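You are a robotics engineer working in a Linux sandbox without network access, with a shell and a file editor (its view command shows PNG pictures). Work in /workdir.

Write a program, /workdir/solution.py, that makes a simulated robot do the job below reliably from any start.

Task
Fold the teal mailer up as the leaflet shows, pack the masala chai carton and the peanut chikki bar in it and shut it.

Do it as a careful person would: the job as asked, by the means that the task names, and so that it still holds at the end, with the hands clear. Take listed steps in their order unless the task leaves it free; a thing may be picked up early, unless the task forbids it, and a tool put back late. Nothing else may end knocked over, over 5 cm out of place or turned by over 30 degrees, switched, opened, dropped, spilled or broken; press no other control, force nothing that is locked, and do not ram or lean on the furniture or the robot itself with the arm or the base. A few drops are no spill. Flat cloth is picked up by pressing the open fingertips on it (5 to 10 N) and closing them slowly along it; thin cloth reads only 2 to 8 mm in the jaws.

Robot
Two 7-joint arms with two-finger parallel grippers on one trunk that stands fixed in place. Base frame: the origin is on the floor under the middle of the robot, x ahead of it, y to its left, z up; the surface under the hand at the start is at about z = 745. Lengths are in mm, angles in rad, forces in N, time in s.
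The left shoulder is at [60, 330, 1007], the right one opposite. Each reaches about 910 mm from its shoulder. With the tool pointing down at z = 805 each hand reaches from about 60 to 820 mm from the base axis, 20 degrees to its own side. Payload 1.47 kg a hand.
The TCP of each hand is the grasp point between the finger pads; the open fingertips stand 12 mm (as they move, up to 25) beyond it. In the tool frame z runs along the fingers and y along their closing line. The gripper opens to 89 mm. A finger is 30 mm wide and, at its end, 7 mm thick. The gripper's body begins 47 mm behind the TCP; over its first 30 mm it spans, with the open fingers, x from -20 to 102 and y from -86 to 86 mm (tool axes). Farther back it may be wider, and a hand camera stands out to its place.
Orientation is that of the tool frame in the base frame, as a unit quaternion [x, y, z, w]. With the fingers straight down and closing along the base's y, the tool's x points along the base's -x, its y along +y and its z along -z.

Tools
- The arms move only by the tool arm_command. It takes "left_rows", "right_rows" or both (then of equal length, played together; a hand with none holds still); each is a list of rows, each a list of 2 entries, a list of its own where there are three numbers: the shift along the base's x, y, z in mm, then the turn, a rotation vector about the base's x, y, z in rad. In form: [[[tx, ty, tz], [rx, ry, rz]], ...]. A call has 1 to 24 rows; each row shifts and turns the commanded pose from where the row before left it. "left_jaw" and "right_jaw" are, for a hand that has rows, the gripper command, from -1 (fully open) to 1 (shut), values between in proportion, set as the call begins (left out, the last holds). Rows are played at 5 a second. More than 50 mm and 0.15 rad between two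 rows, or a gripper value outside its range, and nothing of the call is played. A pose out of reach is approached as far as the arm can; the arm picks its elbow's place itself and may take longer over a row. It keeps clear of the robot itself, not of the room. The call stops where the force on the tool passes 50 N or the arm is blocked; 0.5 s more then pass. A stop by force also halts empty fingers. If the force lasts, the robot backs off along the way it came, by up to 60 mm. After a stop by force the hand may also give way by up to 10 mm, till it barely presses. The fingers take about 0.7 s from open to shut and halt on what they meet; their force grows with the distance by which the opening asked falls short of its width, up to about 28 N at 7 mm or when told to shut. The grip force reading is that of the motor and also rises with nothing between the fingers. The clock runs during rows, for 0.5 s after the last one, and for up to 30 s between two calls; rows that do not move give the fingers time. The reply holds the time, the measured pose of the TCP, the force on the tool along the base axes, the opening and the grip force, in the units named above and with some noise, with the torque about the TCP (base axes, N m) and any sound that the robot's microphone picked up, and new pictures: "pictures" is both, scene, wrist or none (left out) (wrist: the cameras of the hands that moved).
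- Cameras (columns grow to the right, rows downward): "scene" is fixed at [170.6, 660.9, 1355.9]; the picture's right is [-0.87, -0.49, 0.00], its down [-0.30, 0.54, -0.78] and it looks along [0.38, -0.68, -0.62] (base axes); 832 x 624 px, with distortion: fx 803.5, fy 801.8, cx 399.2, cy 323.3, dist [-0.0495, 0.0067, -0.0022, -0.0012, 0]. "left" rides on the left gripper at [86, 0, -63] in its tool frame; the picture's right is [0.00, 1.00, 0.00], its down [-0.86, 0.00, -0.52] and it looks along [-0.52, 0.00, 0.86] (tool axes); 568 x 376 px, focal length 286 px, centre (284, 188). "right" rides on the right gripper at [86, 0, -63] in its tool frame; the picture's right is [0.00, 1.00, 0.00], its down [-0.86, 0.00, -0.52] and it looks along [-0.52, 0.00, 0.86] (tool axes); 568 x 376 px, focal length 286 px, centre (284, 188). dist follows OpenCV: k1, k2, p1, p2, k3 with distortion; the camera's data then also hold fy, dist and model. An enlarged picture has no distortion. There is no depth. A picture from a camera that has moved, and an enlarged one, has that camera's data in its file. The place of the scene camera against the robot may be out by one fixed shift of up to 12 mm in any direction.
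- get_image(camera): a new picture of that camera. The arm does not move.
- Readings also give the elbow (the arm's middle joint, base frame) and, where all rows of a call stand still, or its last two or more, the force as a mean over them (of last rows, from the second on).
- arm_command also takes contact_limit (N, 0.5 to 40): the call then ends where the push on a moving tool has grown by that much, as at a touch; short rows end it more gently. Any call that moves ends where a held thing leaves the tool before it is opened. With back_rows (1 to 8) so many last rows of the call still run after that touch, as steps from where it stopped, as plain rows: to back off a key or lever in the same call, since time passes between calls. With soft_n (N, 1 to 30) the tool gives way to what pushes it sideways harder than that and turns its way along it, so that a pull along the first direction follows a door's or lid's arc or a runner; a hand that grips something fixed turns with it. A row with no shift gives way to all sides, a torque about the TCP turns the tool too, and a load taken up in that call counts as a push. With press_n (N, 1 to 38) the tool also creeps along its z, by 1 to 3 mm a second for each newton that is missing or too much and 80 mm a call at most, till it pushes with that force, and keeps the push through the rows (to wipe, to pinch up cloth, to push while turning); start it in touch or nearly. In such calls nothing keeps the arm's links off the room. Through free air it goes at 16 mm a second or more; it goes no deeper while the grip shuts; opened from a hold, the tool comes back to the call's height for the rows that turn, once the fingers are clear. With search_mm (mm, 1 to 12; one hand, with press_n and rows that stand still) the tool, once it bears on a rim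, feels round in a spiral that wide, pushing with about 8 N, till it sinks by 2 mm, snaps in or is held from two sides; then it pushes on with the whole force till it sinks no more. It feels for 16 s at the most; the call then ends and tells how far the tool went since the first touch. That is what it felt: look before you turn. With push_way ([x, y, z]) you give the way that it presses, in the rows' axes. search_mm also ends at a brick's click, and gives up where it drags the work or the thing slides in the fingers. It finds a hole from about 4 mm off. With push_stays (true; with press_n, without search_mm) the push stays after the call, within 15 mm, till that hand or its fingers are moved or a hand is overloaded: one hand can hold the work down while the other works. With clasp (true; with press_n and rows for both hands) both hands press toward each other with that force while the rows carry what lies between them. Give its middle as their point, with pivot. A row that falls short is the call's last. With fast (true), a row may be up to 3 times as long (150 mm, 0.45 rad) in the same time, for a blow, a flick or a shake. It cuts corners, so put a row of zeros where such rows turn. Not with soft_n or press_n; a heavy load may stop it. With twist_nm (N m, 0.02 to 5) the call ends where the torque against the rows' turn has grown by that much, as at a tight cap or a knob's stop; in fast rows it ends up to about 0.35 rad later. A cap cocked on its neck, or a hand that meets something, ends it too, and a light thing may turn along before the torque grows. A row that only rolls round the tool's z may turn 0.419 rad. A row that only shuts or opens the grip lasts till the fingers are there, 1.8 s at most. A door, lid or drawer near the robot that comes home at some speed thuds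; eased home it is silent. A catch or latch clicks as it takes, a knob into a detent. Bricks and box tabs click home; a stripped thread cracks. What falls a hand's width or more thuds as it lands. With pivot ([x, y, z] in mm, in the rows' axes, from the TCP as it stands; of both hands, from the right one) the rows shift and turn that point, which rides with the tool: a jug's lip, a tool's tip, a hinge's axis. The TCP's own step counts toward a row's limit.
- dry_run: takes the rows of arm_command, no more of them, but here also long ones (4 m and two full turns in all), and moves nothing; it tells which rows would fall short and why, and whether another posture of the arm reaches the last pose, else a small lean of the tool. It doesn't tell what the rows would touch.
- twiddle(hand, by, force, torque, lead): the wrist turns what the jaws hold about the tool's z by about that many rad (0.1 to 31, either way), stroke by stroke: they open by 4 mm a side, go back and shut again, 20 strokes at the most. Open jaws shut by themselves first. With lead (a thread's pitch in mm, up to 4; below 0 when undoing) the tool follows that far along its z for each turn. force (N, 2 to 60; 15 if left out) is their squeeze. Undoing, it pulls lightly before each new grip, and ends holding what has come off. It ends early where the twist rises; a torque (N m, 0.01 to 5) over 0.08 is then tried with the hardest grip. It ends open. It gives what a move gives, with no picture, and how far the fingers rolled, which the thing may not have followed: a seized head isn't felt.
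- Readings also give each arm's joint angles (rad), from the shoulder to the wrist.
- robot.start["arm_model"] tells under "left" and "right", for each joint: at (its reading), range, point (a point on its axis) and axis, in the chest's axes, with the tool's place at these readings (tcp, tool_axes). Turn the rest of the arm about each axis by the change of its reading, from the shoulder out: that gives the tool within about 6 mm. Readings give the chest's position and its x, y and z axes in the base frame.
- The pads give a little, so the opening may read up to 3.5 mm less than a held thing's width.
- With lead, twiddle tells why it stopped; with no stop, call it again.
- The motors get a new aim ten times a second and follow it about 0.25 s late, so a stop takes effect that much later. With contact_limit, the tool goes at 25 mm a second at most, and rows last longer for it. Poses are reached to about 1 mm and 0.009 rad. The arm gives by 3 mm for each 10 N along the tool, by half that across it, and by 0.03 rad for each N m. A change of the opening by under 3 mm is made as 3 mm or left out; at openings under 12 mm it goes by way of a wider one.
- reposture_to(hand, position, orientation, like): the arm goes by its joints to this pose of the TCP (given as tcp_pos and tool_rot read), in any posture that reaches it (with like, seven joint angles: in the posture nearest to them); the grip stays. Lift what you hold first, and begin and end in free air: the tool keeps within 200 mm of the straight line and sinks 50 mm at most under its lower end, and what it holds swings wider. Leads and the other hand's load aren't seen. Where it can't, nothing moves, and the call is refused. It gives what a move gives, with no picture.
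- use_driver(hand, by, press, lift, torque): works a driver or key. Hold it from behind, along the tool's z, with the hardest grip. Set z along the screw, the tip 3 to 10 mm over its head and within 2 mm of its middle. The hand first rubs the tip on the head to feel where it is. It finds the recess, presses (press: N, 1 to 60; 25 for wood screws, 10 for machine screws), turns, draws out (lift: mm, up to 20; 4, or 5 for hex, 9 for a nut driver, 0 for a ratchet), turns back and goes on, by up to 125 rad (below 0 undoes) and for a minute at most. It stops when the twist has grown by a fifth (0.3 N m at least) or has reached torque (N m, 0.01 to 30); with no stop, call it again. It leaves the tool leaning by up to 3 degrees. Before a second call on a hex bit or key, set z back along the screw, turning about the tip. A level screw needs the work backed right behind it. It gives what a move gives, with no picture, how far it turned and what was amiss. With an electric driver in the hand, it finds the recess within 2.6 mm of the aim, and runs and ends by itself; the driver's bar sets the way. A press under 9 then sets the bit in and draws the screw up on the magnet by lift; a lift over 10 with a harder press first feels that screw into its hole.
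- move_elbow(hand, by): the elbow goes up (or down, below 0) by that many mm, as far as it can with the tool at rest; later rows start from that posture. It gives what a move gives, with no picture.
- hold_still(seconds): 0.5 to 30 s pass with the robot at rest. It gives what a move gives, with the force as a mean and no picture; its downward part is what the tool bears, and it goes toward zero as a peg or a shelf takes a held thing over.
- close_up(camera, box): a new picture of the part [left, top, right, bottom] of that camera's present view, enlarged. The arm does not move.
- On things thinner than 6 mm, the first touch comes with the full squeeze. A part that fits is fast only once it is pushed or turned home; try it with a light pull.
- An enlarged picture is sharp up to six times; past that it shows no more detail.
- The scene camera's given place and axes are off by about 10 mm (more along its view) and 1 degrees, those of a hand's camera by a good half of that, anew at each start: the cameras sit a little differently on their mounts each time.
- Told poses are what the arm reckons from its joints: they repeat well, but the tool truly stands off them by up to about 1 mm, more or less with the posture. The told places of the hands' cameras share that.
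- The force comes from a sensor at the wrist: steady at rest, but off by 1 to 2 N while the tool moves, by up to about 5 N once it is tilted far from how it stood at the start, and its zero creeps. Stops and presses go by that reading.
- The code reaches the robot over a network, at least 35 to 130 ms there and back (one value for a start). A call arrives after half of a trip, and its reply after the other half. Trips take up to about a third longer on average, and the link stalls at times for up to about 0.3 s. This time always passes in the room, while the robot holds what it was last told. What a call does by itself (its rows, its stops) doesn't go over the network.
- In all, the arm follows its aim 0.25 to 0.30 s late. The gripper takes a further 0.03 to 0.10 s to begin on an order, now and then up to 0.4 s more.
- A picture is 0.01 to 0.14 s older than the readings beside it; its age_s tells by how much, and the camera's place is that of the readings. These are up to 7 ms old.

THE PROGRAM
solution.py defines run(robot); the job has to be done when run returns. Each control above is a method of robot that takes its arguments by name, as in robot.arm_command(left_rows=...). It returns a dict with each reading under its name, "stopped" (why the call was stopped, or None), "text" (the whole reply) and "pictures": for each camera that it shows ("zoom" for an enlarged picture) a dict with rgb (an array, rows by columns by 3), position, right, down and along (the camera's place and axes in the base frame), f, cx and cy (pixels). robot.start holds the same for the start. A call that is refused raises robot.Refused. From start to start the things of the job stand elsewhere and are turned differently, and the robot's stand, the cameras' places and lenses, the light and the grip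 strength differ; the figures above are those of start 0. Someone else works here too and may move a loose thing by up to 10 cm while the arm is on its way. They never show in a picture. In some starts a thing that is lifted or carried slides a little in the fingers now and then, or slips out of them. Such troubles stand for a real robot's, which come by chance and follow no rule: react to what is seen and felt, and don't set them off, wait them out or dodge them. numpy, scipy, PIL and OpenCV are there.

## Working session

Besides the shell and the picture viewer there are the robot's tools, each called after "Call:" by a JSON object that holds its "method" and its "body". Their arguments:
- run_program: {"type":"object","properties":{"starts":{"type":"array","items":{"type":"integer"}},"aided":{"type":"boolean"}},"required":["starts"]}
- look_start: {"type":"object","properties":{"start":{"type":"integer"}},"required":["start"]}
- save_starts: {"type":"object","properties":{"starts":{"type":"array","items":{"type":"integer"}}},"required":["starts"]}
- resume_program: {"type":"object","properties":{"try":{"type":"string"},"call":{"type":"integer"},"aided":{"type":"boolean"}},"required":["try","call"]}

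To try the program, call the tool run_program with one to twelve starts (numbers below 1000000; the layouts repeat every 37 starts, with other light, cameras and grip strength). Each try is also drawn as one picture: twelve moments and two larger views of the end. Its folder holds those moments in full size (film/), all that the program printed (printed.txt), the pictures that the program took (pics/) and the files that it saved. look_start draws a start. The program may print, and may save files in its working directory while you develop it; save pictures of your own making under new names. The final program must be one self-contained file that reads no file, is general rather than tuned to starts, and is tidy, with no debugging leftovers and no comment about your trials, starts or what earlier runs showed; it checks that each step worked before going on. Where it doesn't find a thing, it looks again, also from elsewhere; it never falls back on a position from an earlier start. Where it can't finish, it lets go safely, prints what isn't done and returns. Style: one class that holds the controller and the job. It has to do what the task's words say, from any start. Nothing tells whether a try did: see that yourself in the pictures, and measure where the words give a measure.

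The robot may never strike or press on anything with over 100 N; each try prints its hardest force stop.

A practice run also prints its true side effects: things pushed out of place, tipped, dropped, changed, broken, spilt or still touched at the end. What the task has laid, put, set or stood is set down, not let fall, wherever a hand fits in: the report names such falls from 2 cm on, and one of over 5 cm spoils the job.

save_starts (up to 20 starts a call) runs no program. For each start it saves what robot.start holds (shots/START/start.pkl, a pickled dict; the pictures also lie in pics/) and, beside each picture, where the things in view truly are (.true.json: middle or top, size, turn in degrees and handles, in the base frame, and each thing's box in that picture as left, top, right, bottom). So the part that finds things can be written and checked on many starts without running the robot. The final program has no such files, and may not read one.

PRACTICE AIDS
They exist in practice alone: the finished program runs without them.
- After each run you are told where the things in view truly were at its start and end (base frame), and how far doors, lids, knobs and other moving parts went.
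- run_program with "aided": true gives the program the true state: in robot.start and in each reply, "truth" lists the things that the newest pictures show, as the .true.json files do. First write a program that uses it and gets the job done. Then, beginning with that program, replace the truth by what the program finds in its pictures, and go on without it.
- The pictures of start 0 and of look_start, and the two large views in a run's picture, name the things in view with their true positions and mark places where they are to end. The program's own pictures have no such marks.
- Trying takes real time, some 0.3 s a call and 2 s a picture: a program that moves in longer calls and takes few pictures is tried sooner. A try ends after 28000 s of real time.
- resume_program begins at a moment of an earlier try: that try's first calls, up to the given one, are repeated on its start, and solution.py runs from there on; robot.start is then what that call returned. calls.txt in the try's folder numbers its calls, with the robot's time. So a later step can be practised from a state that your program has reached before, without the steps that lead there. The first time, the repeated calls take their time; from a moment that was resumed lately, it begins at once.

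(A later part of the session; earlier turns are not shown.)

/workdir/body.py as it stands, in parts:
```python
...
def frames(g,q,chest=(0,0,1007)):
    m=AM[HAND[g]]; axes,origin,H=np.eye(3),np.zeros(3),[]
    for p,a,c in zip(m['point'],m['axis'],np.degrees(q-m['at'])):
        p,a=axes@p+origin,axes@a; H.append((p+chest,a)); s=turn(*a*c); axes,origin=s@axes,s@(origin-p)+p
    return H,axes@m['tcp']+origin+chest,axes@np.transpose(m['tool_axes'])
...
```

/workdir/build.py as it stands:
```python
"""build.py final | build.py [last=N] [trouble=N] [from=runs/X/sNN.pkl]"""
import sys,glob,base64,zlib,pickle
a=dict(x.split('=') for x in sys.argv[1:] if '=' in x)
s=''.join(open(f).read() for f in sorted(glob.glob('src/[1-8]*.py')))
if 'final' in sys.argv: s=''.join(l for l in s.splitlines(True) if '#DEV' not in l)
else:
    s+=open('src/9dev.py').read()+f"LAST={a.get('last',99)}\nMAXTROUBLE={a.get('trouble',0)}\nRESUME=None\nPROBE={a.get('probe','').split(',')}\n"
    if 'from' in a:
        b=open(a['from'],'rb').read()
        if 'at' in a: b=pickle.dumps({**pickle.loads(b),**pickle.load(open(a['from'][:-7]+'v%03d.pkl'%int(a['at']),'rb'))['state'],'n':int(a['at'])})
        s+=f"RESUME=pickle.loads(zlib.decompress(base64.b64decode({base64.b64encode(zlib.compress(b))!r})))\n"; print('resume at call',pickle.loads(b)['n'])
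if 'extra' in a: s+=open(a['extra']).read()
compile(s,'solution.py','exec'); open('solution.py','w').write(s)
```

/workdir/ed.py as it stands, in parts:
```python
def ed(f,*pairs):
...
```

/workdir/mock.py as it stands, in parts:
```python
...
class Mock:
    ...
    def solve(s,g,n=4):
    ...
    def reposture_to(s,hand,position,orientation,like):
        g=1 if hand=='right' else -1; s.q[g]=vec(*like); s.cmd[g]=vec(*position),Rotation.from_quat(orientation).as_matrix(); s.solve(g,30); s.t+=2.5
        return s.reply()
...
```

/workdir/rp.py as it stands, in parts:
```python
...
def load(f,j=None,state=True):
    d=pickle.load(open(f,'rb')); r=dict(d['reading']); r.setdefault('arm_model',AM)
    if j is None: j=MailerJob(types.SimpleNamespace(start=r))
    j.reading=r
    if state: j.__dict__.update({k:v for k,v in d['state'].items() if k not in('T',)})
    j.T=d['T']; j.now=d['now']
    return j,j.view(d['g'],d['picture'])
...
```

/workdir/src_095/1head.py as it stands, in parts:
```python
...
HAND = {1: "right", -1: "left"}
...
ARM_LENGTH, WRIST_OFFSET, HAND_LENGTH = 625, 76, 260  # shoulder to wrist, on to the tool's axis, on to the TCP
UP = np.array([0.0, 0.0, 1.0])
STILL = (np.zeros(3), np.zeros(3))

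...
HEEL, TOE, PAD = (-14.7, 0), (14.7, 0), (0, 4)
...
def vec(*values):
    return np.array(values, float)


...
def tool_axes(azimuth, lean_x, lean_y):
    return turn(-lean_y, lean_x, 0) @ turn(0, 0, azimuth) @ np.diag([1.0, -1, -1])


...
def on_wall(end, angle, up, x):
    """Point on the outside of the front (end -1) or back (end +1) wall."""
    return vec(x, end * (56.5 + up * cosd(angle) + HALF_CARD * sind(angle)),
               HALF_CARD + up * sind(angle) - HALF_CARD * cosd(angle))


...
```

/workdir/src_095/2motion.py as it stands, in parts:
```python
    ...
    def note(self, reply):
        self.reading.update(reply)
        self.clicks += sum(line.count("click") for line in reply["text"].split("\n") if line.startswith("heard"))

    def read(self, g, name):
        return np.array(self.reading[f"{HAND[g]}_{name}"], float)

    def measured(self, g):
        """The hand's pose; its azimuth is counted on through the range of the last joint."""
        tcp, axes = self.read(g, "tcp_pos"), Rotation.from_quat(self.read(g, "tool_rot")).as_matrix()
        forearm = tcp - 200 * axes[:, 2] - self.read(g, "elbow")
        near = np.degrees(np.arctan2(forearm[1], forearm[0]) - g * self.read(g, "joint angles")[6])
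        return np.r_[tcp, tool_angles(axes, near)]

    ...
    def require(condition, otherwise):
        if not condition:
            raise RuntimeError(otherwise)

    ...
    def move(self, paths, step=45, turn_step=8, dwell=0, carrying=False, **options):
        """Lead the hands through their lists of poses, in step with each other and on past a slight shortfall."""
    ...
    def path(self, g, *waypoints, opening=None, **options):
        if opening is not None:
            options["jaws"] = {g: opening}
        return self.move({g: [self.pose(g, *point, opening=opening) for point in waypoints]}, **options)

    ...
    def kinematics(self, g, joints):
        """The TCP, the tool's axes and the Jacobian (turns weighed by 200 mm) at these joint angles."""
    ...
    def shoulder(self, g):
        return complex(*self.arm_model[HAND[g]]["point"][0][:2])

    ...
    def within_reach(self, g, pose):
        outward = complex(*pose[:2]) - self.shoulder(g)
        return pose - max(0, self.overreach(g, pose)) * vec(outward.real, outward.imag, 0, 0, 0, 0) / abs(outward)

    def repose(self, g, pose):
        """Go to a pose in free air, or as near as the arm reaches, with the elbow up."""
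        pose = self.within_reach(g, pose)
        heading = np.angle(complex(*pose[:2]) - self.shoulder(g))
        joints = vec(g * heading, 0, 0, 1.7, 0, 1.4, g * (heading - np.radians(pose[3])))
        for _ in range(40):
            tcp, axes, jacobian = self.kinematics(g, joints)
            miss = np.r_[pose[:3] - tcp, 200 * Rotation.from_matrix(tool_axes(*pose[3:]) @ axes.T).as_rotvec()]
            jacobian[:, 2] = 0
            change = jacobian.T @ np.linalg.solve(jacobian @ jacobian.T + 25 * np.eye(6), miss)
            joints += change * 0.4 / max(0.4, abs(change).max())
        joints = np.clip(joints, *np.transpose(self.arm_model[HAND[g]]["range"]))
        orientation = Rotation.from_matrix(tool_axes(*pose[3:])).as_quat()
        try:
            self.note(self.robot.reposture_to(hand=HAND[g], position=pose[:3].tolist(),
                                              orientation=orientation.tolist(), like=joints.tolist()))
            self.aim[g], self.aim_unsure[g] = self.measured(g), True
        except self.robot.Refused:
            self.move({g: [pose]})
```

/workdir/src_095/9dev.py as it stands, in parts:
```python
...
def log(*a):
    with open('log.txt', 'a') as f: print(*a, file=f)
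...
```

```bash
cd /workdir && cat src/7pack.py; cat body.py
```

```text
    # ------------------------------------------------------------------ packing

    def over_thing(self, g, spot, height, opening):
        """The pose to take a thing by its long sides, with the camera on the freer end."""
        place = complex(*spot[:2])
        heading = np.angle(place - self.shoulder(g), deg=True)

        def freedom(azimuth):
            camera = place + 95 * cis(azimuth)
            tall = self.rim()[self.rim()[:, 2] > TABLE_Z + 70] @ [1, 1j, 0]
            room = np.clip(on_grid(self.room, camera).item(), -10, 40)
            return room + 2 * min(abs(tall - camera).min(), 70) - 4 * max(0, abs(azimuth - heading) - 160)

        azimuth = max(heading + wrap(spot[2] + vec(90, 270) - heading), key=freedom)
        stretch = self.overreach(g, np.r_[raised(place, TABLE_Z + height + tip_length(opening)), 0, 0, 0])
        lean = -np.clip((stretch + 20) / 4.3, 0, 20 + height / 25) * cis(heading)
        tool = azimuth, lean.real, lean.imag
        return np.r_[raised(place, TABLE_Z + height) - tip_length(opening) * tool_axes(*tool)[:, 2], tool]

    def from_box(self, g, spot):
        """Where a spot is, in the terms of that hand's waypoints."""
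        return self.to_mailer(vec(*spot[:2], 0))[:2] * (g, 1)

    def in_box(self, spot):
        return (abs(self.from_box(1, spot)) < (90, 56)).all()

    def by_box(self, spot):
        return (abs(self.from_box(1, spot) + (0, 7)) < (180, 63)).all()

    def sight(self, g, name):
        """Where a thing lies, as the hand's camera sees it now, or None. Its turn is NaN
        if it stands on edge or leans, in the box or beside it."""
        view = self.snap(g)
        spot = self.find_thing([view], name)
        if spot is not None and self.in_box(spot):
            spot = self.find_thing([view], name, 2 * HALF_CARD)
        if spot is not None:
            return spot
        for blob in sorted(self.colour_blobs(view, name, 1), key=cv2.contourArea, reverse=True):
            spot = vec(*self.blob_place(view, blob, 40), np.nan)
            if self.by_box(spot):
                return spot
        return None

    def seek(self, g, name):
        """Look for a thing from high over its last place and over the box."""
        for x, y, _ in (self.goods[name], self.to_base((60 * g, -40, 0))):
            for azimuth in (90 * g, 0):
                self.repose(g, vec(min(x, 620), y, 1090, azimuth, 0, 0))
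                if (spot := self.sight(g, name)) is not None:
                    return spot
        raise RuntimeError(f"the {name} cannot be made out")

    def packed(self, name, spot):
        """Whether a thing at that spot lies in its half of the box, clear of where the tuck flap and the wings go."""
        x, y, _ = self.to_mailer(raised(footprint(name, spot), 0)).T
        return abs(x).max() < 77 and min(x * np.sign(GOODS[name][1])) > -4 and -47 < y.min() and y.max() < 59

    def hover(self, g, name):
        """Hover over a thing, clear of the lid, till it is seen where the hand expects it."""
        def viewpoint(height):
            x, y = self.from_box(g, self.goods[name])
            if abs(x) < 200 and -70 < y < 56:
                return self.pose(g, (x, 8, max(height, 150)), 270)
            return self.over_thing(g, self.goods[name], height, width)

        width = GOODS[name][0][0]
        self.path(g, ((120, -10, 260), 255), opening=width + 24)
        self.repose(g, viewpoint(260))
        for _ in range(5):
            self.move({g: [viewpoint(250), viewpoint(110)]})
            spot = self.sight(g, name)
            if spot is not None and np.linalg.norm((spot - self.goods[name])[:2]) < 10:
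                self.goods[name] = spot
                return
            self.shift(g, 150 * UP)
            self.goods[name] = self.seek(g, name) if spot is None else spot
        raise RuntimeError(f"the {name} does not lie still")

    def better_place(self, name):
        """Where to slide a thing that lies amiss in the box or too near it for the open fingers, else None."""
        (width, _, _), x = GOODS[name]
        spot = self.goods[name]
        if self.in_box(spot):
            return None if self.packed(name, spot) else self.to_base((38 * np.sign(x), 6, 0)) @ [1, 1j, 0]
        place, card = complex(*spot[:2]), self.rim() @ [1, 1j, 0]
        if not np.isnan(spot[2]):
            around = (card - place) / cis(spot[2])
            if ((abs(around.real) > width / 2 + 48) | (abs(around.imag) > 45)).all():
                return None
        places = place + 70 * cis(np.arange(0, 360, 15))
        room = np.minimum(on_grid(self.room, places)[0] + 20, self.inside_edge(places))
        return places[np.argmax(abs(places[:, None] - card).min(1) + 2 * np.minimum(room, 70))]

    def drag(self, g, name, goal):
        """Slide a thing with the shut fingertips lightly on its top, leaning clear of the walls and the lid.
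        If it lies in the box, the other hand keeps that from sliding along."""
        def on_top(place, z):
            x, y = self.from_box(g, raised(place, 0))
            lean_x = np.clip(14 - 0.4 * x, -15, 25) if inside else np.copysign(np.clip(84 - 0.6 * abs(x), 0, 15), x)
            lean_y = np.copysign(np.clip(38 - 0.45 * abs(y - 56.5), 12, 30), side)
            return self.pose(g, (x, y, z), 180 - 90 * side, (lean_x, lean_y), TOE)

        spot = self.goods[name]
        start, inside, side = complex(*spot[:2]), self.in_box(spot), np.sign(self.from_box(g, spot)[1] - 56.5)
        self.shift(g, 130 * UP, jaws={g: 0})
        if inside:
            self.steady(g, "rim")
        self.repose(g, on_top(start, 260))
        if not self.move({g: [on_top(start, 85)]}, step=10, contact_limit=8):
            self.move({g: [on_top(start, 10)]}, step=2, contact_limit=3)
        self.require(13 < self.tip(g, TOE)[2] < 88, f"the fingertips missed the {name}")
        self.press(g, 4, 6)
        way = on_top(goal + 3 * (goal - start) / abs(goal - start), 0) - on_top(start, 0)
        self.move({g: [self.aim[g] + way]}, step=5, turn_step=2, press_n=4, push_way=[0, 0, -1])
        self.goods[name] = vec(goal.real, goal.imag, self.place[2])
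        self.shift(g, 20 * UP, 240 * UP)

    def slide_free(self, g, name):
        """End hovering over a thing that lies either packed or free for the fingers."""
        for drags in range(4):
            self.park(-g, 255)
            self.look(g)
            self.hover(g, name)
            if (goal := self.better_place(name)) is None:
                return
            self.require(drags < 3, f"the {name} cannot be slid free")
            self.drag(g, name, goal)

    def pick(self, g, name):
        """Take the thing under the hand lightly by its long sides and lift it to just over the walls' height."""
        width, spot = GOODS[name][0][0], self.goods[name]
        self.move({g: [self.over_thing(g, spot, height, width) for height in (110, 95, 40)]})
        droop = 40 * sind(np.linalg.norm(self.aim[g][4:]))
        touched = self.move({g: [self.over_thing(g, spot, 4 + 0.6 * droop, width)]}, step=3, contact_limit=7)
        self.require(not touched or self.tip(g)[2] < 13, f"the fingers did not get round the {name}")
        self.jaw(g, width - 4, 4)
        self.require(abs(self.read(g, "opening") - width - 0.5) < 3, f"the {name} is not in the fingers")
        self.loads[g] = name
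        self.carry(g, [self.aim[g] + np.r_[height * UP, 0, 0, 0] for height in (12, 78 + droop)])

    def carry(self, g, poses, **options):
        """Move a loaded hand and check that its load is still there."""
        name = self.loads[g]
        stopped = self.move({g: poses}, carrying=True, **options)
        if self.read(g, "opening") < GOODS[name][0][0] - 2.5 or "held thing" in (stopped or ""):
            del self.loads[g]
            self.goods[name][:2] = self.on_hand(g)[:2]
            raise RuntimeError(f"the {name} slipped out of the fingers")
        return stopped

    def carry_up(self, g):
        """Raise a load over the height of the lid."""
        self.carry(g, [self.within_reach(g, np.r_[self.aim[g][:2], TABLE_Z + 270, self.aim[g][3:]])])

    def unload(self, g):
        self.jaw(g, GOODS[self.loads.pop(g)][0][0] + 8)

    def put_back(self, g):
        """Set a load down where it was taken."""
        spot, width = self.goods[self.loads[g]], self.read(g, "opening")
        self.carry_up(g)
        self.carry(g, [self.over_thing(g, spot, height, width) for height in (250, 80)])
        self.carry(g, [self.over_thing(g, spot, 3, width)], step=3, contact_limit=4)
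        self.unload(g)
        self.shift(g, 100 * UP)

    def over_berth(self, g, name, z, y=-2):
        """The pose over a thing's place in the box, leaning away from the side wall and the lid."""
        return self.pose(g, (abs(GOODS[name][1]), y, z), 270, (-5, OFF_LID))

    def bring_over_box(self, g, name):
        """Carry a thing low round the lid, while the other hand's camera watches the box."""
        x, y, height = self.tip(g)
        poses = []
        if y > 0:
            poses.append(np.r_[self.pose(g, (max(x, 245), min(y, 110), height), 270)[:3], self.aim[g][3:]])
            poses.append(np.r_[self.pose(g, (245, -10, height), 270)[:3], self.aim[g][3], 0, 0])
        poses += [self.pose(g, (np.clip(x, 200, 240), min(y, 0), height), 270), self.over_berth(g, name, height)]
        for _ in range(12):
            if not self.stays(-g):
                self.carry_up(g)
                self.carry(g, [self.pose(g, (150, -25, 250), 270)])
                self.look(-g)
                poses = [self.over_berth(g, name, z, y) for y, z in [(-25, 250), (-25, 100), (-2, height)]]
            if not poses:
                return
            self.carry(g, [poses.pop(0)])
        raise RuntimeError("the box does not stand still")

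    def pack(self, name):
        """Set a thing down on the floor of the box."""
        g = 1 if GOODS[name][1] > 0 else -1
        self.slide_free(g, name)
        if not self.packed(name, self.goods[name]):
            self.pick(g, name)
            self.bring_over_box(g, name)
            for z, step in [(30, 4), (2, 1.2)]:
                if self.carry(g, [self.over_berth(g, name, z)], step=step, contact_limit=4):
                    break
            self.require(self.tip(g)[2] < 45, f"the {name} does not go into the box")
            self.unload(g)
            self.move({g: [self.over_berth(g, name, 130), self.over_berth(g, name, 140, 14)]})
            self.goods[name][:2] = self.on_hand(g)[:2]
            spot = self.sight(g, name)
            self.require(spot is not None, f"the {name} is not seen in the box")
            self.goods[name] = spot
        self.move({g: [np.r_[self.pose(g, (120, -40, 150), 270)[:3], self.aim[g][3:]]]})
        self.require(self.packed(name, self.goods[name]), f"the {name} lies askew")

    def check_contents(self, g):
        """Look into the box before it is shut, and pack anew what does not lie there."""
        self.park(-g, 255)
        self.look(g)
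        self.path(g, ((10, -10, 160), 270), ((10, 10, 140), 270))
        seen = {name: self.sight(g, name) for name in GOODS}
        self.path(g, ((120, -40, 150), 270))
        self.goods.update({name: spot for name, spot in seen.items() if spot is not None})
        for name, spot in seen.items():
            if spot is None or not self.packed(name, spot):
                self.pack(name)

from rp import *
from scipy.optimize import least_squares
def frames(g,q,chest=(0,0,1007)):
    m=AM[HAND[g]]; axes,origin,H=np.eye(3),np.zeros(3),[]
    for p,a,c in zip(m['point'],m['axis'],np.degrees(q-m['at'])):
        p,a=axes@p+origin,axes@a; H.append((p+chest,a)); s=turn(*a*c); axes,origin=s@axes,s@(origin-p)+p
    return H,axes@m['tcp']+origin+chest,axes@np.transpose(m['tool_axes'])
def balls(g,q,chest=(0,0,1007),opening=0):
    H,tcp,T=frames(g,q,chest); (p4,a4),(p5,a5),(p6,a6),(p7,a7)=H[3:]
    w=p5+a5*((p6-p5)@a5); f=a5*np.sign((w-p4)@a5); z=T[:,2]; k=tcp+z*((w-tcp)@z); s=a6*SIDE[g]
    C=[('j6',w-s*5,w+s*62,40),('j7',k-z*-0,k+z*110,40),('web',w,k,38),('tube',w+s*70,w+s*62-f*90,26),('tube',w+s*62-f*90,w-f*150,30),('fore',w-f*150,w-f*230,40),('fore',w-f*230,p4,45),
       ('body',tcp-z*150+T[:,1]*10,tcp-z*85+T[:,1]*22,36),('body',tcp-z*150-T[:,1]*10,tcp-z*85-T[:,1]*22,36),('cam',tcp+T@(92,0,-72),tcp+T@(40,0,-110),16),('box',tcp+T@(-40,-10,-115),tcp+T@(-40,10,-115),18),
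       ('link',tcp+T@(0,opening/2+22,-35),tcp+T@(0,45,-70),16),('link',tcp+T@(0,-opening/2-22,-35),tcp+T@(0,-45,-70),16)]
    N=[];P=[];R=[]
    for n,a,b,r in C:
        c=max(2,int(np.linalg.norm(a-b)/12)); P+=list(np.linspace(a,b,c)); R+=[r]*c; N+=[n]*c
    return N,np.array(P),np.array(R)
SIDE={1:-1,-1:1}
def gap(qr,ql,wr=0,wl=0):
    N,P,R=balls(1,qr,opening=wr); n,p,r=balls(-1,ql,opening=wl)
    D=np.linalg.norm(P[:,None]-p,axis=2)-R[:,None]-r; i,k=np.unravel_index(D.argmin(),D.shape)
    return D[i,k],N[i],n[k],(P[i]-p[k])/np.linalg.norm(P[i]-p[k])
def overlay(pic,reading):
    im=pic['rgb'].copy(); A=np.array([pic[k] for k in('right','down','along')])
    for g in HAND:
        N,P,R=balls(g,np.array(reading[HAND[g]+'_joint angles']),reading['chest position'],reading[HAND[g]+'_opening']); m=np.zeros(im.shape[:2],np.uint8)
        for p,r in zip((P-pic['position'])@A.T,R):
            if p[2]>120: cv2.circle(m,(int(pic['f']*p[0]/p[2]+pic['cx']),int(pic['f']*p[1]/p[2]+pic['cy'])),int(pic['f']*r/p[2]),1,-1)
        cv2.drawContours(im,cv2.findContours(m,cv2.RETR_LIST,cv2.CHAIN_APPROX_NONE)[0],-1,(255,0,255) if g>0 else (0,0,255),1)
    return im
import re
def states(d):
    Q={l.split()[0]:l for l in open(d+'/q.txt')}; last={}
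    for l in open(d+'/moves.txt'):
        n=l.split()[0]; arr=lambda s:[np.array(x.replace(',',' ').split(),float) for x in re.findall(r'\[([^]]*)\]',s)]
        if n not in Q: continue
        q=arr(Q[n]); w=[float(x) for x in re.findall(r' w([-0-9.]+)',l)]
        yield int(n),l.split()[2],l.split()[3],q,w,arr(l)
def refine(g,q0,elbow,tip,w):
    def f(q):
        H,tcp,T=frames(g,q); return np.r_[(q-q0)/0.03,H[3][0]-elbow,(tcp+T[:,2]*tip_length(max(w,0))-tip)/2]
    return least_squares(f,q0,max_nfev=4).x
def gaps(d,lim=60):
    L=open(d+'/log.txt').read(); pl=[(int(m[1]),np.array(m[2].split(),float)) for m in re.finditer(r'look (\d+) . ok \S+ \[[^]]*\] \[([^]]*)\]',L)]
    for n,who,line,q,w,a in states(d):
        p=[x for k,x in pl if k<n]
        if not p or gap(q[0],q[2],*w)[0]>lim+40: continue
        p=p[-1]; J=[refine(g,q[2*i],q[2*i+1],turn(0,0,p[2])@(a[2*i]*(g,1,1))+vec(*p[:2],TABLE_Z),w[i]) for i,g in enumerate(HAND)]
        G=gap(*J,*w)
        if G[0]<lim: yield n,who,line,round(G[0]),G[1],G[2],G[3]@turn(0,0,p[2]),J,a,p
```

```bash
cd /workdir && cat > t3.py <<'E'
from sw import *
R=[r for r in pickle.load(open('v/sw.pkl','rb')) if r['step']>=0]
for r in R:
    if abs(r['q0'][2])<=0.7: continue
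    g=r['g']; tcp=frames(g,r['q1'])[1]; sh=np.array(AM[HAND[g]]['point'][0]); h=np.arctan2(*(tcp-sh)[1::-1])
    up=vec(g*h-.15,0,0,1.7,0,1.4,r['q1'][6]); tw=np.clip(r['q0'][2],-2.4,2.4); a=up+tw*vec(-1,0,1,0,0,0,0)
    W=[r['q0'],a,up,r['q1']]; sw=[]
    for q0,q1 in zip(W,W[1:]):
        Q=np.linspace(q0,q1,7); P=np.array([frames(g,q)[1] for q in Q]); sw.append(np.linalg.norm(P-np.linspace(P[0],P[-1],7),axis=1).max())
    if max(sw)>60: print(r['d'],r['n'],r['step'],r['g'],r['q0'],r['q1'],np.round(sw))
from collections import Counter
X=[r for r in R if abs(r['q0'][2])>1.5]
print(Counter((r['step']) for r in X)); print([(r['d'],r['n'],r['step'],round(r['q0'][2],1),round(r['sw'])) for r in sorted(X,key=lambda r:-r['sw'])[:15]])
print(Counter((r['step']) for r in R if abs(r['q0'][2])>.7), len(set(r['d'] for r in R)))
print(AM['right']['range'])
E
python3 t3.py
```

```text
077_start69 298 18 1 [-1.7  0.9  1.9  2.3 -0.4  0.9  2.3] [-1.7  0.9  1.9  2.3 -0.4  0.9  2.3] [ 40.   0. 192.]
Counter({6: 11, 10: 9, 18: 9, 7: 1, 9: 1, 13: 1, 2: 1, 4: 1, 12: 1})
[('078_start40', 205, 10, np.float64(-2.6), 240), ('073_start50', 329, 18, np.float64(2.0), 228), ('070_start46', 203, 10, np.float64(-2.5), 228), ('074_start66', 187, 10, np.float64(-2.5), 226), ('074_start61', 180, 10, np.float64(-2.5), 222), ('077_start42', 189, 10, np.float64(-2.4), 221), ('070_start53', 214, 10, np.float64(-2.5), 216), ('077_start100', 39, 2, np.float64(2.3), 212), ('083_start1023', 182, 10, np.float64(-2.4), 211), ('074_start59', 242, 13, np.float64(2.3), 209), ('070_start45', 183, 10, np.float64(-2.5), 205), ('074_start61', 91, 6, np.float64(2.8), 205), ('077_start42', 99, 6, np.float64(2.8), 204), ('074_start66', 95, 6, np.float64(2.8), 203), ('074_start57', 304, 18, np.float64(1.9), 186)]
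Counter({9: 74, 7: 40, 10: 33, 8: 18, 6: 16, 4: 16, 0: 14, 5: 13, 18: 12, 12: 3, 2: 2, 13: 1}) 48
[[-3.05433, 3.05433], [-2.02458, 2.05949], [-3.05433, 3.05433], [-0.05236, 3.15905], [-3.05433, 3.05433], [-1.65806, 3.10669], [-3.05433, 3.05433]]
```

```bash
cd /workdir && d=runs/077_start69; awk '$1>=295 && $1<=301' $d/q.txt | cut -c1-230; awk '$1>=295 && $1<=301' $d/moves.txt; grep -n "^ *29[6-9]\|^ *30[01]" $d/calls.txt | cut -c1-400; tail -8 $d/log.txt | cut -c1-300
```

```text
295 tuck_lid 1109 [-1.3  0.1  1.9  2.2 -0.3  0.9  2.7] [ 113. -337. 1300.] [0.4 0.4 0.  2.  0.4 0.7 1.5] [ 206.  269. 1259.]
296 park 755 [-1.7  0.9  1.9  2.3 -0.4  0.9  2.3] [  84. -550. 1206.] [0.4 0.4 0.  2.  0.4 0.7 1.5] [ 206.  269. 1259.]
298 repose 342 [-1.7  0.9  1.9  2.3 -0.4  0.9  2.3] [  84. -550. 1206.] [0.4 0.4 0.  2.  0.4 0.7 1.5] [ 206.  269. 1259.]
300 tuck_lid 1113 [-0.5  0.3  1.2  2.1 -0.5  0.9  2.8] [ 169. -337. 1284.] [0.4 0.4 0.  2.  0.4 0.7 1.5] [ 206.  269. 1259.]
301 tuck_lid 1115 [-0.4  0.4  1.   2.2 -0.7  0.8  3. ] [ 208. -336. 1265.] [0.4 0.4 0.  2.  0.4 0.7 1.5] [ 206.  269. 1259.]
295 574.3 tuck_lid 1109 r[ 59.7 -56.1 169.6] F[ 0.4  0.6 -0.6] w36.7 l[ 98.4 -19.5  62.8] F[-0.5 -2.3 21.2] w0.0
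296 576.7 park 755 r[174.3   9.5 234.4] F[ 0.9  1.1 -0.3] w0.0 l[ 98.2 -19.5  62.8] F[-0.1 -2.1 20.9] w0.0
298 578.3 repose 342 r[175.1   9.7 234.6] F[ 0.8  0.7 -0.5] w0.0 l[ 98.3 -19.4  62.8] F[ 0.  -2.4 21.2] w0.0
300 580.5 tuck_lid 1113 r[ 28.2 -40.4 139.5] F[ 0.7  0.9 -0.2] w0.0 l[ 99.2 -19.1  62.8] F[-0.1 -1.9 21.2] w0.0
301 584.0 tuck_lid 1115 r[ 27.7 -45.1  69.2] F[0.5 0.7 1.5] w0.0 l[ 99.2 -19.2  62.8] F[-0.7 -2.1 21.3] w0.0
296:296 576.7 s arm_command
297:297 578.3 s arm_command
298:298 578.4 s get_image
299:299 580.5 s arm_command
300:300 584.0 s arm_command
301:301 588.6 s arm_command
 look 281 r ok 0.84 [0.3 0.4 0.3] [530.6 -39.7 256.2] err [ 0.2  0.5 -0.2  0. ] F=95/90 B=93/89 rT=93/85 rw=94/94 lfe=96/90 lT=93/84 lI=86/96
STEP 17 lowering the lid call 281 t 539.7
 look 284 r ok 0.92 [0.5 0.4 0.2] [531.2 -38.7 256.2] err [ 1.3  0.1 -0.2  0. ] F=93/90 B=90/89 lid=-2/-1 rT=93/85 lfe=96/90 lT=93/84 lI=86/96
 look 290 r ok 0.93 [0.5 0.4 0.2] [529.2 -39.3 254.9] err [0.7 0.  0.1 0. ] F=93/90 B=92/91 lid=32/34 rT=93/85 lfe=96/90 lT=93/84 lI=86/96
STEP 18 tucking the lid in call 290 t 559.4
 look 291 r ok 0.92 [0.5 0.4 0.2] [529.6 -38.7 254.9] err [ 1.4 -0.2  0.1  0. ] F=93/90 B=92/91 lid=32/34 flap=62/61 rT=93/85 lfe=96/90 lT=93/84 lI=86/96
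 look 299 r ok 0.94 [0.6 0.4 0.3] [529.  -39.3 254.8] err [0.6 0.2 0.2 0. ] F=93/90 B=91/91 lid=78/76 flap=100/100 rT=93/85 lfe=96/90 lT=93/84 lI=86/96
 look 306 r ok 0.97 [0.5 0.4 0.2] [529.3 -39.3 254.8] err [ 0.8 -0.2  0.2  0. ] F=93/89 B=92/91 lid=91/91 flap=88/88 rT=93/85 lfe=96/90 lT=93/84 lI=86/96
```

```bash
cd /workdir && d=runs/095_start1046; ls $d; cat $d/printed.txt; grep -n -i "reposture" $d/calls.txt | cut -c1-220 | tail -22; grep -h "!" runs/0[6-9]*/log.txt | sed 's/[0-9.-]\+/N/g' | cut -c1-170 | sort | uniq -c | sort -rn | head -40
```

```text
calls.txt
film
film.png
pics
printed.txt
solution.py
sv.pkl
Trouble in folding up the front wall: the arm was stopped (stopped in row 15 (left hand): the force on the tool passed its limit at 50 N (the readings are from after the stop); the commanded pose is now the measured one).
Trouble in folding in the right front ear: the way is out of the arm's reach.
Trouble in packing the masala chai carton: the masala chai carton is not in the fingers.
The mailer is folded, packed and shut.
158:158 300.4 s reposture_to
161:161 307.8 s reposture_to
167:167 322.1 s reposture_to
174:174 341.0 s reposture_to
182:182 357.4 s reposture_to
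186:186 366.2 s reposture_to
195:195 386.1 s reposture_to
217:217 427.4 s reposture_to
222:222 434.6 s reposture_to
247:247 479.0 s reposture_to
252:252 485.4 s reposture_to
255:255 489.1 s reposture_to
266:266 506.3 s reposture_to
269:269 509.9 s reposture_to
299:299 564.7 s reposture_to
329:329 616.6 s reposture_to
331:331 624.1 s reposture_to
351:351 672.1 s reposture_to
354:354 679.8 s reposture_to
366:366 710.2 s reposture_to
369:369 717.8 s reposture_to
383:383 753.4 s reposture_to
    104    ! N ['heard: click, click']
     25    ! N ['stopped in row N (left hand): the held thing left the tool; the commanded pose is now the measured one']
     20    ! N ['stopped in row N (right hand): the held thing left the tool; the commanded pose is now the measured one']
      9    ! N ['stopped in row N (left hand): the force on the tool passed its limit at N N (the readings are from after the stop); the commanded pose is now the measured one']
      8    ! N ["left hand out of reach, approached as far as the arm can: row N (row N: the arm would meet the robot's body; short by N mm and N rad)"]
      5    ! N ['stopped in row N (right hand): the force on the tool passed its limit at N N (the readings are from after the stop); the commanded pose is now the measured one']
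      4    ! N ['left hand out of reach, approached as far as the arm can: row N (row N: the arm is stretched; short by N mm and N rad)']
      3    ! N ['left hand out of reach, approached as far as the arm can: row N (row N: joint N, N at its end (N is at the shoulder); short by N mm and N rad)']
      2    ! N ['right hand out of reach, approached as far as the arm can: row N (row N: joint N at its end (N is at the shoulder); short by N mm and N rad)']
      1    ! N ['right hand out of reach, approached as far as the arm can: row N (row N: the arm is stretched; short by N mm and N rad)']
      1    ! N ['heard: thud, thud']
      1    ! N ['heard: thud', 'stopped in row N (left hand): the held thing left the tool; the commanded pose is now the measured one']
      1    ! N ['N times; it has an f, cx and cy of its own']
```

```bash
cd /workdir && python3 t2.py | cut -c1-250 && python3 - <<'E'
from ed import ed
ed('2',('    def repose(self, g, pose):',None),'''    def posture(self, g, pose, joints):
        """The joint angles for a pose that are found from these, the upper arm not twisting."""
        for _ in range(40):
            tcp, axes, jacobian = self.kinematics(g, joints)
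            miss = np.r_[pose[:3] - tcp, 200 * Rotation.from_matrix(tool_axes(*pose[3:]) @ axes.T).as_rotvec()]
            jacobian[:, 2] = 0
            change = jacobian.T @ np.linalg.solve(jacobian @ jacobian.T + 25 * np.eye(6), miss)
            joints = joints + change * 0.4 / max(0.4, abs(change).max())
        return np.clip(joints, *np.transpose(self.arm_model[HAND[g]]["range"]))

    def move_joints(self, g, joints, pose=None):
        """Go to this posture or, if a pose is given, to that pose in the posture nearest to it."""
        tcp, axes = self.kinematics(g, joints)[:2] if pose is None else (pose[:3], tool_axes(*pose[3:]))
        self.note(self.robot.reposture_to(hand=HAND[g], position=tcp.tolist(), like=joints.tolist(),
                                          orientation=Rotation.from_matrix(axes).as_quat().tolist()))
        self.aim[g], self.aim_unsure[g] = self.measured(g), True
        self.require(not self.reading["stopped"], f"the arm was stopped ({self.reading['stopped']})")

    def repose(self, g, pose):
        """Go to a pose in free air, or as near as the arm reaches, with the elbow up. A twisted
        upper arm is first stood upright and unwound there, so that the hand does not swing out."""
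        pose = self.within_reach(g, pose)
        heading = np.angle(complex(*pose[:2]) - self.shoulder(g))
        joints = self.posture(g, pose, vec(g * heading, *UPRIGHT_ARM, g * (heading - np.radians(pose[3]))))
        upright = vec(g * heading - 0.15, *UPRIGHT_ARM, joints[6])
        twist = np.clip(self.read(g, "joint angles")[2], -2.4, 2.4)
        try:
            if abs(twist) > 0.7:
                self.move_joints(g, upright + vec(-twist, 0, twist, 0, 0, 0, 0))
                self.move_joints(g, upright)
            self.move_joints(g, joints, pose)
        except self.robot.Refused:
            self.move({g: [pose]})

''')
ed('1','UP = np.array([0.0, 0.0, 1.0])\n','UPRIGHT_ARM = (0, 0, 1.7, 0, 1.4)  # joints 2 to 6 (rad) with the upper arm upright and the hand high\nUP = np.array([0.0, 0.0, 1.0])\n')
E
tail -c 200 src_095/2motion.py | cat -A | tail -4; diff -r src src_095 | head -5
```

```text
via (array([ 548.3, -330. , 1089.3]), array([[ 1., -0.,  0.],
       [-0., -1.,  0.],
       [ 0., -0., -1.]]))
0 0.5 527 [ 1.  6. 17.] sink -4.0
0.5 0.6 71 [10. 16. 24.] sink -10.0
0.6 0.7 43 [16. 23. 27.] sink -3.0
0.7 0.8 62 [24. 31. 41.] sink 4.0
0.8 1 72 [37. 63. 87.] sink -15.0
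1 4 99 [ 97. 206. 240.] sink -221.0
0 242 max [ 62.7   0.1 192.1   0.    0.  145.8 513.3   2.9  18.  516.2] p90 [33.   0.   9.4  0.   0.   0. ] gaps [[101.0, 9.0, 101.0], [106.0, 10.0, 111.0], [112.0, 9.0, 112.0], [112.0, 9.0, 112.0], [113.0, 10.0, 113.0], [116.0, 9.0, 116.0]]
0.15 242 max [ 56.    0.1 191.9   0.    0.  145.8 516.2   2.7  18.  516.2] p90 [32.7  0.  10.7  0.   0.   0. ] gaps [[101.0, 9.0, 101.0], [109.0, 10.0, 111.0], [112.0, 9.0, 112.0], [112.0, 9.0, 112.0], [113.0, 10.0, 113.0], [116.0, 9.0, 116.0]]
            self.aim[g], self.aim_unsure[g] = self.measured(g), True$
        except self.robot.Refused:$
            self.move({g: [pose]})$
$
diff -r src/1head.py src_095/1head.py
21d20
< UPRIGHT_ARM = (0, 0, 1.7, 0, 1.4)  # joints 2 to 6 (rad) with the upper arm upright and the hand high
diff -r src/2motion.py src_095/2motion.py
129,130c129,133
```

```bash
cd /workdir && cat x_hold.py; ls runs | tail -5; for d in runs/09[6-8]*; do echo $d; cat $d/printed.txt | cut -c1-260 | head -30; done
```

```text
def run(robot):
    import types
    T = {}
    for c in ('left', 'right'): T.update({t['name']: t for t in robot.get_image(camera=c)['truth']})
    m = T.get('teal mailer'); log(m and (m['centre'], m['yaw']))
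    j = MailerJob(types.SimpleNamespace(start=dict(robot.start, arm_model=None), arm_command=robot.arm_command))
    j.place = vec(*m['centre'][:2], m['yaw']); j.opening = {1: 0, -1: 0}
    def show(): log(j.reading['clock'], j.reading.get('stopped'), *[f"{HAND[g][0]} {j.tip(g)} F{j.read(g, 'wrist_force')}" for g in HAND], j.read(1, 'elbow').round(), j.read(1, 'joint angles').round(2).tolist(), [l[:260] for l in j.reading['text'].split('\n') if not l.startswith(('clock', 'left_', 'right_', 'chest')) and 'joints allow' not in l])
    send = j.send
    def s2(*a, **k):
        try: return send(*a, **k)
        finally: show()
    j.send = s2; show()
    try: j.path(1, *[(tip, 270, (15, 0)) for tip in [(170, -104, 70), (160, -106, 24), (126, -106, 20)]])
    except RuntimeError as e: log(e)
    robot.get_image(camera='scene')
095_start1046
095_start1062
096_start1046
097_start1046
098_start1046
runs/096_start1046
runs/097_start1046
runs/098_start1046
```

```bash
cd /workdir && for d in runs/09[6-8]*; do echo $d; cat $d/log.txt | cut -c1-330 | head -30; tail -5 $d/solution.py | cut -c1-200; done; grep -h -B3 "passed its limit" runs/0[6-9]*/log.txt | grep "passed\|STEP" | cut -c1-120
```

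```text
runs/096_start1046
([433.0, -15.0, 746.0], -96.0) ['teal mailer', 'masala chai carton', 'teal mailer inside', 'peanut chikki bar', 'teal mailer front wall', 'teal mailer back wall']
start 79.0 r [ 39.3 -45.   42.9] F[-3.2  0.7  0.4] el[ 110. -281. 1296.] q[0.79, 0.06, -0.03, 2.53, -0.48, 0.43, 1.3] l [28.3 30.1  3.9] F[-0.1 -0.1 20.9] el[ 225.  288. 1251.] q[0.13, 0.44, 0.41, 2.22, 0.96, 0.45, -0.49]
129 81.0 r [ 39.3 -38.8  40.2] F[-3.   0.5  1.1] el[ 116. -277. 1295.] q[0.78, 0.08, -0.03, 2.51, -0.43, 0.43, 1.23] l [28.3 30.2  3.9] F[ 0.  -0.2 20.8] el[ 225.  288. 1251.] q[0.13, 0.44, 0.41, 2.22, 0.96, 0.45, -0.49]
136 82.5 r [ 39.5 -34.6  36.9] F[-3.   0.   2.8] el[ 121. -274. 1293.] q[0.76, 0.1, -0.03, 2.49, -0.38, 0.43, 1.17] l [28.3 30.2  3.9] F[-0.1  0.  21.1] el[ 225.  288. 1251.] q[0.13, 0.44, 0.41, 2.22, 0.96, 0.45, -0.49]
141 83.8 r [ 39.5 -31.6  34.6] F[-5.5  0.2  4.5] el[ 125. -271. 1292.] q[0.75, 0.12, -0.02, 2.47, -0.34, 0.45, 1.13] l [28.3 30.2  3.9] F[ 0.1 -0.1 20.6] el[ 225.  288. 1251.] q[0.13, 0.44, 0.41, 2.22, 0.96, 0.45, -0.49]
146 85.0 r [ 39.6 -29.1  31.9] F[-7.1 -0.9  7.4] el[ 128. -270. 1291.] q[0.74, 0.13, -0.02, 2.47, -0.33, 0.44, 1.12] l [28.3 30.2  3.9] F[ 0.2  0.  20.6] el[ 225.  288. 1251.] q[0.13, 0.44, 0.41, 2.22, 0.96, 0.45, -0.49]
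150 86.1 r [ 39.5 -27.6  29.7] F[-7.7 -1.6  8.6] el[ 130. -268. 1289.] q[0.73, 0.14, -0.02, 2.46, -0.3, 0.44, 1.09] l [28.3 30.2  3.9] F[ 0.5 -0.2 20.4] el[ 225.  288. 1251.] q[0.13, 0.44, 0.41, 2.22, 0.96, 0.45, -0.49]
150 87.0 r [ 39.4 -27.3  29.2] F[-6.8 -1.5  7.5] el[ 131. -267. 1289.] q[0.73, 0.15, -0.02, 2.46, -0.3, 0.44, 1.09] l [28.3 30.2  3.9] F[ 0.3 -0.2 20.5] el[ 225.  288. 1251.] q[0.13, 0.44, 0.41, 2.22, 0.96, 0.45, -0.49]
150 87.9 r [ 39.4 -27.1  29. ] F[-6.5 -1.2  7.1] el[ 131. -267. 1289.] q[0.73, 0.15, -0.02, 2.46, -0.3, 0.44, 1.09] l [28.3 30.2  3.9] F[ 0.4 -0.4 20.5] el[ 225.  288. 1251.] q[0.13, 0.44, 0.41, 2.22, 0.96, 0.45, -0.49]
150 88.8 r [ 39.4 -27.   29. ] F[-6.4 -1.3  7.2] el[ 131. -267. 1289.] q[0.73, 0.15, -0.02, 2.46, -0.3, 0.44, 1.09] l [28.3 30.2  3.9] F[ 0.4 -0.4 20.5] el[ 225.  288. 1251.] q[0.13, 0.44, 0.41, 2.22, 0.96, 0.45, -0.49]
    try:
        for a, l in [(129, 13.5), (136, 12), (141, 11), (146, 10.5), (150, 10), (150, 10), (150, 10), (150, 10)]:
            j.path(1, ag(a, l), step=2); show(a)
    except RuntimeError as e: log(e); show('stop')
    robot.get_image(camera='scene')
runs/097_start1046
([433.0, -15.0, 746.0], -96.0) ['teal mailer', 'masala chai carton', 'teal mailer inside', 'peanut chikki bar', 'teal mailer front wall', 'teal mailer back wall']
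start 79.0 r [ 39.3 -45.   42.9] F[-3.2  0.7  0.4] el[ 110. -281. 1296.] q[0.79, 0.06, -0.03, 2.53, -0.48, 0.43, 1.3] l [28.3 30.1  3.9] F[-0.1 -0.1 20.9] el[ 225.  288. 1251.] q[0.13, 0.44, 0.41, 2.22, 0.96, 0.45, -0.49]
   ! 50 ['stopped in row 16 (left hand): the force on the tool passed its limit at 50 N (the readings are from after the stop); the commanded pose is now the measured one']
   83.2 r [ 39.1 -28.7  33.3] F[-2.5 -0.4  4. ] l [28.6 30.8  5.3] F[0.4 1.6 3.6]
the arm was stopped (stopped in row 16 (left hand): the force on the tool passed its limit at 50 N (the readings are from after the stop); the commanded pose is now the measured one)
stop 83.2 r [ 39.1 -28.7  33.3] F[-2.5 -0.4  4. ] el[ 127. -270. 1291.] q[0.74, 0.13, -0.01, 2.46, -0.31, 0.45, 1.1] l [28.6 30.8  5.3] F[0.4 1.6 3.6] el[ 224.  288. 1252.] q[0.13, 0.44, 0.41, 2.22, 0.96, 0.45, -0.49]
        j.send = s2
        for _ in range(4):
            j.path(1, ag(136, 12), ag(150, 10), step=2, dwell=20); j.path(1, ag(122, 15))
    except RuntimeError as e: log(e); show('stop')
    robot.get_image(camera='scene')
runs/098_start1046
([478.0, 1.0, 746.0], -97.0)
251.8 None r [149.8   0.4 330.6] F[ 0.2  0.2 -0.3] l [25.  -8.6  9.1] F[-5.8  1.5 32.5] [  73. -322. 1304.] [0.38, -0.13, 0.04, 1.8, 0.0, 1.46, 2.11] ['taken']
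257.6 None r [164.8 -72.6 146. ] F[ 0.3  0.5 -0.4] l [25.  -8.5  9.1] F[-5.5  1.6 32. ] [  30. -386. 1298.] [0.79, -0.37, -0.37, 2.58, 0.03, 0.8, -1.22] ['stops so far: 1, the hardest at 50 N']
261.0 None r [ 125.6 -104.6   19.3] F[ 0.4  0.7 -0.2] l [25.  -8.5  9.1] F[-5.7  1.5 33.3] [ 106. -316. 1301.] [1.71, -0.05, -1.12, 2.73, 0.56, 0.3, -2.96] ['stops so far: 1, the hardest at 50 N']
        finally: show()
    j.send = s2; show()
    try: j.path(1, *[(tip, 270, (15, 0)) for tip in [(170, -104, 70), (160, -106, 24), (126, -106, 20)]])
    except RuntimeError as e: log(e)
    robot.get_image(camera='scene')
   ! 222 ['stopped in row 15 (right hand): the force on the tool passed its limit at 50 N (the readings are from after t
TROUBLE 222 the arm was stopped (stopped in row 15 (right hand): the force on the tool passed its limit at 50 N (the rea
   ! 180 ['stopped in row 5 (left hand): the force on the tool passed its limit at 53 N (the readings are from after the
TROUBLE 180 the arm was stopped (stopped in row 5 (left hand): the force on the tool passed its limit at 53 N (the readi
   ! 210 ['stopped in row 4 (left hand): the force on the tool passed its limit at 53 N (the readings are from after the
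TROUBLE 210 the arm was stopped (stopped in row 4 (left hand): the force on the tool passed its limit at 53 N (the readi
   ! 243 ['stopped in row 4 (left hand): the force on the tool passed its limit at 53 N (the readings are from after the
TROUBLE 243 the arm was stopped (stopped in row 4 (left hand): the force on the tool passed its limit at 53 N (the readi
STEP 5 folding in the right back ear call 94 t 173.1
   ! 99 ['stopped in row 8 (left hand): the force on the tool passed its limit at 50 N (the readings are from after the 
TROUBLE 99 the arm was stopped (stopped in row 8 (left hand): the force on the tool passed its limit at 50 N (the readin
   ! 186 ['stopped in row 3 (left hand): the force on the tool passed its limit at 60 N (the readings are from after the
TROUBLE 186 the arm was stopped (stopped in row 3 (left hand): the force on the tool passed its limit at 60 N (the readi
STEP 2 folding up the front wall call 25 t 31.0
   ! 35 ['stopped in row 12 (right hand): the force on the tool passed its limit at 50 N (the readings are from after th
TROUBLE 35 the arm was stopped (stopped in row 12 (right hand): the force on the tool passed its limit at 50 N (the read
STEP 2 folding up the front wall call 25 t 29.2
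   ! 35 ['stopped in row 12 (left hand): the force on the tool passed its limit at 50 N (the readings are from after the
TROUBLE 35 the arm was stopped (stopped in row 12 (left hand): the force on the tool passed its limit at 50 N (the readi
   ! 113 ['stopped in row 6 (left hand): the force on the tool passed its limit at 56 N (the readings are from after the
TROUBLE 113 the arm was stopped (stopped in row 6 (left hand): the force on the tool passed its limit at 56 N (the readi
STEP 3 creasing the back wall call 40 t 66.8
   ! 44 ['stopped in row 3 (left hand): the force on the tool passed its limit at 50 N (the readings are from after the 
TROUBLE 44 the arm was stopped (stopped in row 3 (left hand): the force on the tool passed its limit at 50 N (the readin
   ! 138 ['stopped in row 2 (right hand): the force on the tool passed its limit at 56 N (the readings are from after th
TROUBLE 138 the arm was stopped (stopped in row 2 (right hand): the force on the tool passed its limit at 56 N (the read
   ! 252 ['stopped in row 15 (right hand): the force on the tool passed its limit at 50 N (the readings are from after t
TROUBLE 252 the arm was stopped (stopped in row 15 (right hand): the force on the tool passed its limit at 50 N (the rea
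   ! 254 ['stopped in row 1 (right hand): the force on the tool passed its limit at 50 N (the readings are from after th
   ! 50 ['stopped in row 16 (left hand): the force on the tool passed its limit at 50 N (the readings are from after the
the arm was stopped (stopped in row 16 (left hand): the force on the tool passed its limit at 50 N (the readings are fro
```

```bash
cd /workdir && python3 - <<'E'
s=open('x_hold.py').read()
i=s.index('    try: j.path(1, *[(tip')
s=s[:i].replace(", j.read(1, 'elbow').round(), j.read(1, 'joint angles').round(2).tolist()","")+'''    ag = lambda a, l: (on_wall(-1, a, 53, 40), 90, (0, -l), TOE)
    try:
        for a, l in [(136, 12), (143, 11), (150, 10)]: j.path(1, ag(a, l), step=2)
        j.path(1, ag(150, 10), dwell=15)
        j.path(1, ag(122, 15))
        j.path(1, ag(136, 12), ag(150, 10), step=2, dwell=20)
    except RuntimeError as e: log(e)
'''
open('x_hold.py','w').write(s)
E
python3 build.py extra=x_hold.py
```

```text
(no output)
```

Call:
{"method": "resume_program", "body": {"try": "095_start1046", "call": 49, "aided": true}}

```text
start 1046: the program ran to its end; ended at 98 s after 9 calls; force stops 0; side effects: gift box is still touched; gift box front is still touched; picture: runs/099_start1046/film.png
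truly, at the start (base frame, mm): teal mailer middle [490.0, -145.0, 746.0], turned 23.0 degrees; masala chai carton middle [648.0, 185.0, 755.0], turned -177.0 degrees; teal mailer inside top [488.0, -141.0, 748.0], turned 23.0 degrees; peanut chikki bar middle [654.0, -408.0, 753.0], turned 127.0 degrees; teal mailer left front ear middle [417.0, -269.0, 746.0], turned to -0.0 degrees (shut 90.0, open 0.0); teal mailer left outer wall middle [375.0, -193.0, 746.0], turned to -0.0 degrees (shut 90.0, open 0.0); teal mailer left wall top middle [342.0, -206.0, 746.0], turned to -0.0 degrees (shut 90.0, open 0.0); teal mailer left inner wall middle [311.0, -219.0, 746.0], turned to -0.0 degrees (shut 90.0, open 0.0); teal mailer front wall middle [524.0, -226.0, 746.0], turned to 0.0 degrees (shut 90.0, open 0.0); teal mailer left back ear middle [351.0, -109.0, 746.0], turned to 0.0 degrees (shut 90.0, open 0.0); teal mailer right front ear middle [629.0, -180.0, 746.0], turned to -0.0 degrees (shut 90.0, open 0.0); teal mailer back wall middle [456.0, -63.0, 746.0], turned to -0.0 degrees (shut 90.0, open 0.0); steel gathiya die middle [433.0, -598.0, 767.0], turned -7.0 degrees; die rest middle [479.0, -604.0, 755.0], turned -97.0 degrees; teal mailer right outer wall middle [605.0, -97.0, 746.0], turned to -0.0 degrees (shut 90.0, open 0.0); brass sev die middle [525.0, -610.0, 767.0], turned -7.0 degrees
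truly, at the end (base frame, mm): teal mailer middle [433.0, -15.0, 746.0], turned -96.0 degrees; masala chai carton middle [648.0, 185.0, 755.0], turned -177.0 degrees; teal mailer inside top [437.0, -15.0, 748.0], turned -96.0 degrees; peanut chikki bar middle [654.0, -408.0, 753.0], turned 127.0 degrees; teal mailer front wall middle [403.0, -12.0, 764.0], turned to 146.9 degrees (shut 90.0, open 0.0); teal mailer back wall middle [521.0, -24.0, 747.0], turned to 0.0 degrees (shut 90.0, open 0.0); teal mailer right front ear middle [384.0, -122.0, 773.0], turned to -27.9 degrees (shut 90.0, open 0.0); teal mailer left outer wall middle [446.0, 109.0, 746.0], turned to 0.0 degrees (shut 90.0, open 0.0); teal mailer left back ear middle [532.0, 90.0, 747.0], turned to 0.1 degrees (shut 90.0, open 0.0); teal mailer left front ear middle [408.0, 100.0, 773.0], turned to -27.9 degrees (shut 90.0, open 0.0); teal mailer right outer wall middle [420.0, -139.0, 746.0], turned to -0.0 degrees (shut 90.0, open 0.0); teal mailer left wall top middle [450.0, 144.0, 747.0], turned to 0.1 degrees (shut 90.0, open 0.0); teal mailer right wall top middle [417.0, -174.0, 747.0], turned to 0.1 degrees (shut 90.0, open 0.0); teal mailer right back ear middle [508.0, -138.0, 747.0], turned to 0.0 degrees (shut 90.0, open 0.0); teal mailer lid middle [607.0, -33.0, 747.0], turned to -0.0 degrees (shut 90.0, open 0.0); teal mailer left inner wall middle [454.0, 178.0, 747.0], turned to 0.0 degrees (shut 90.0, open 0.0)
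truly, parts that move: teal mailer left front ear turns from 90 (shut) to 0 (open) degrees: -0 at the start, -27.9 to -0 on the way, -27.9 at the end; teal mailer left outer wall turns from 90 (shut) to 0 (open) degrees: -0 at the start, -0 to -0 on the way, 0 at the end; teal mailer left wall top turns from 90 (shut) to 0 (open) degrees: -0 at the start, -0 to 0.1 on the way, 0.1 at the end; teal mailer left inner wall turns from 90 (shut) to 0 (open) degrees: -0 at the start, -0 to -0 on the way, 0 at the end; teal mailer front wall turns from 90 (shut) to 0 (open) degrees: 0 at the start, 0 to 146.9 on the way, 146.9 at the end; teal mailer left back ear turns from 90 (shut) to 0 (open) degrees: 0 at the start, 0 to 0.1 on the way, 0.1 at the end; teal mailer right front ear turns from 90 (shut) to 0 (open) degrees: -0 at the start, -27.9 to -0 on the way, -27.9 at the end; teal mailer back wall turns from 90 (shut) to 0 (open) degrees: -0 at the start, -0 to -0 on the way, 0 at the end
```

```bash
cd /workdir && cat runs/099*/log.txt | cut -c1-250
```

```text
([433.0, -15.0, 746.0], -96.0)
79.0 None r [ 39.3 -45.   42.9] F[-3.2  0.7  0.4] l [28.3 30.1  3.9] F[-0.1 -0.1 20.9] []
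81.6 None r [ 40.2 -33.6  37.2] F[-4.5  1.4  1.8] l [28.3 30.2  3.9] F[ 0.2 -0.1 20.5] []
83.1 None r [ 40.  -30.3  34.2] F[-6.2  0.5  4.6] l [28.3 30.2  3.9] F[ 0.2 -0.1 20.6] []
84.6 None r [ 40.2 -27.1  30.7] F[-8.2 -1.   7.9] l [28.3 30.2  3.9] F[ 0.2 -0.2 20.4] []
88.5 None r [ 40.  -26.6  29.9] F[-6.6 -0.2  6.4] l [28.3 30.3  3.9] F[ 0.4 -0.3 20.5] []
89.4 None r [ 40.8 -43.1  43.8] F[-0.8  0.2  0.6] l [28.3 30.3  3.9] F[ 0.3  0.  20.6] []
94.9 None r [ 40.6 -26.7  29.2] F[-6.2 -1.   7. ] l [28.3 30.3  3.9] F[ 0.3 -0.1 20.8] []
97.6 None r [ 40.6 -26.7  29.2] F[-6.3 -0.9  7.2] l [28.3 30.4  3.9] F[ 0.4 -0.1 20.7] []
```

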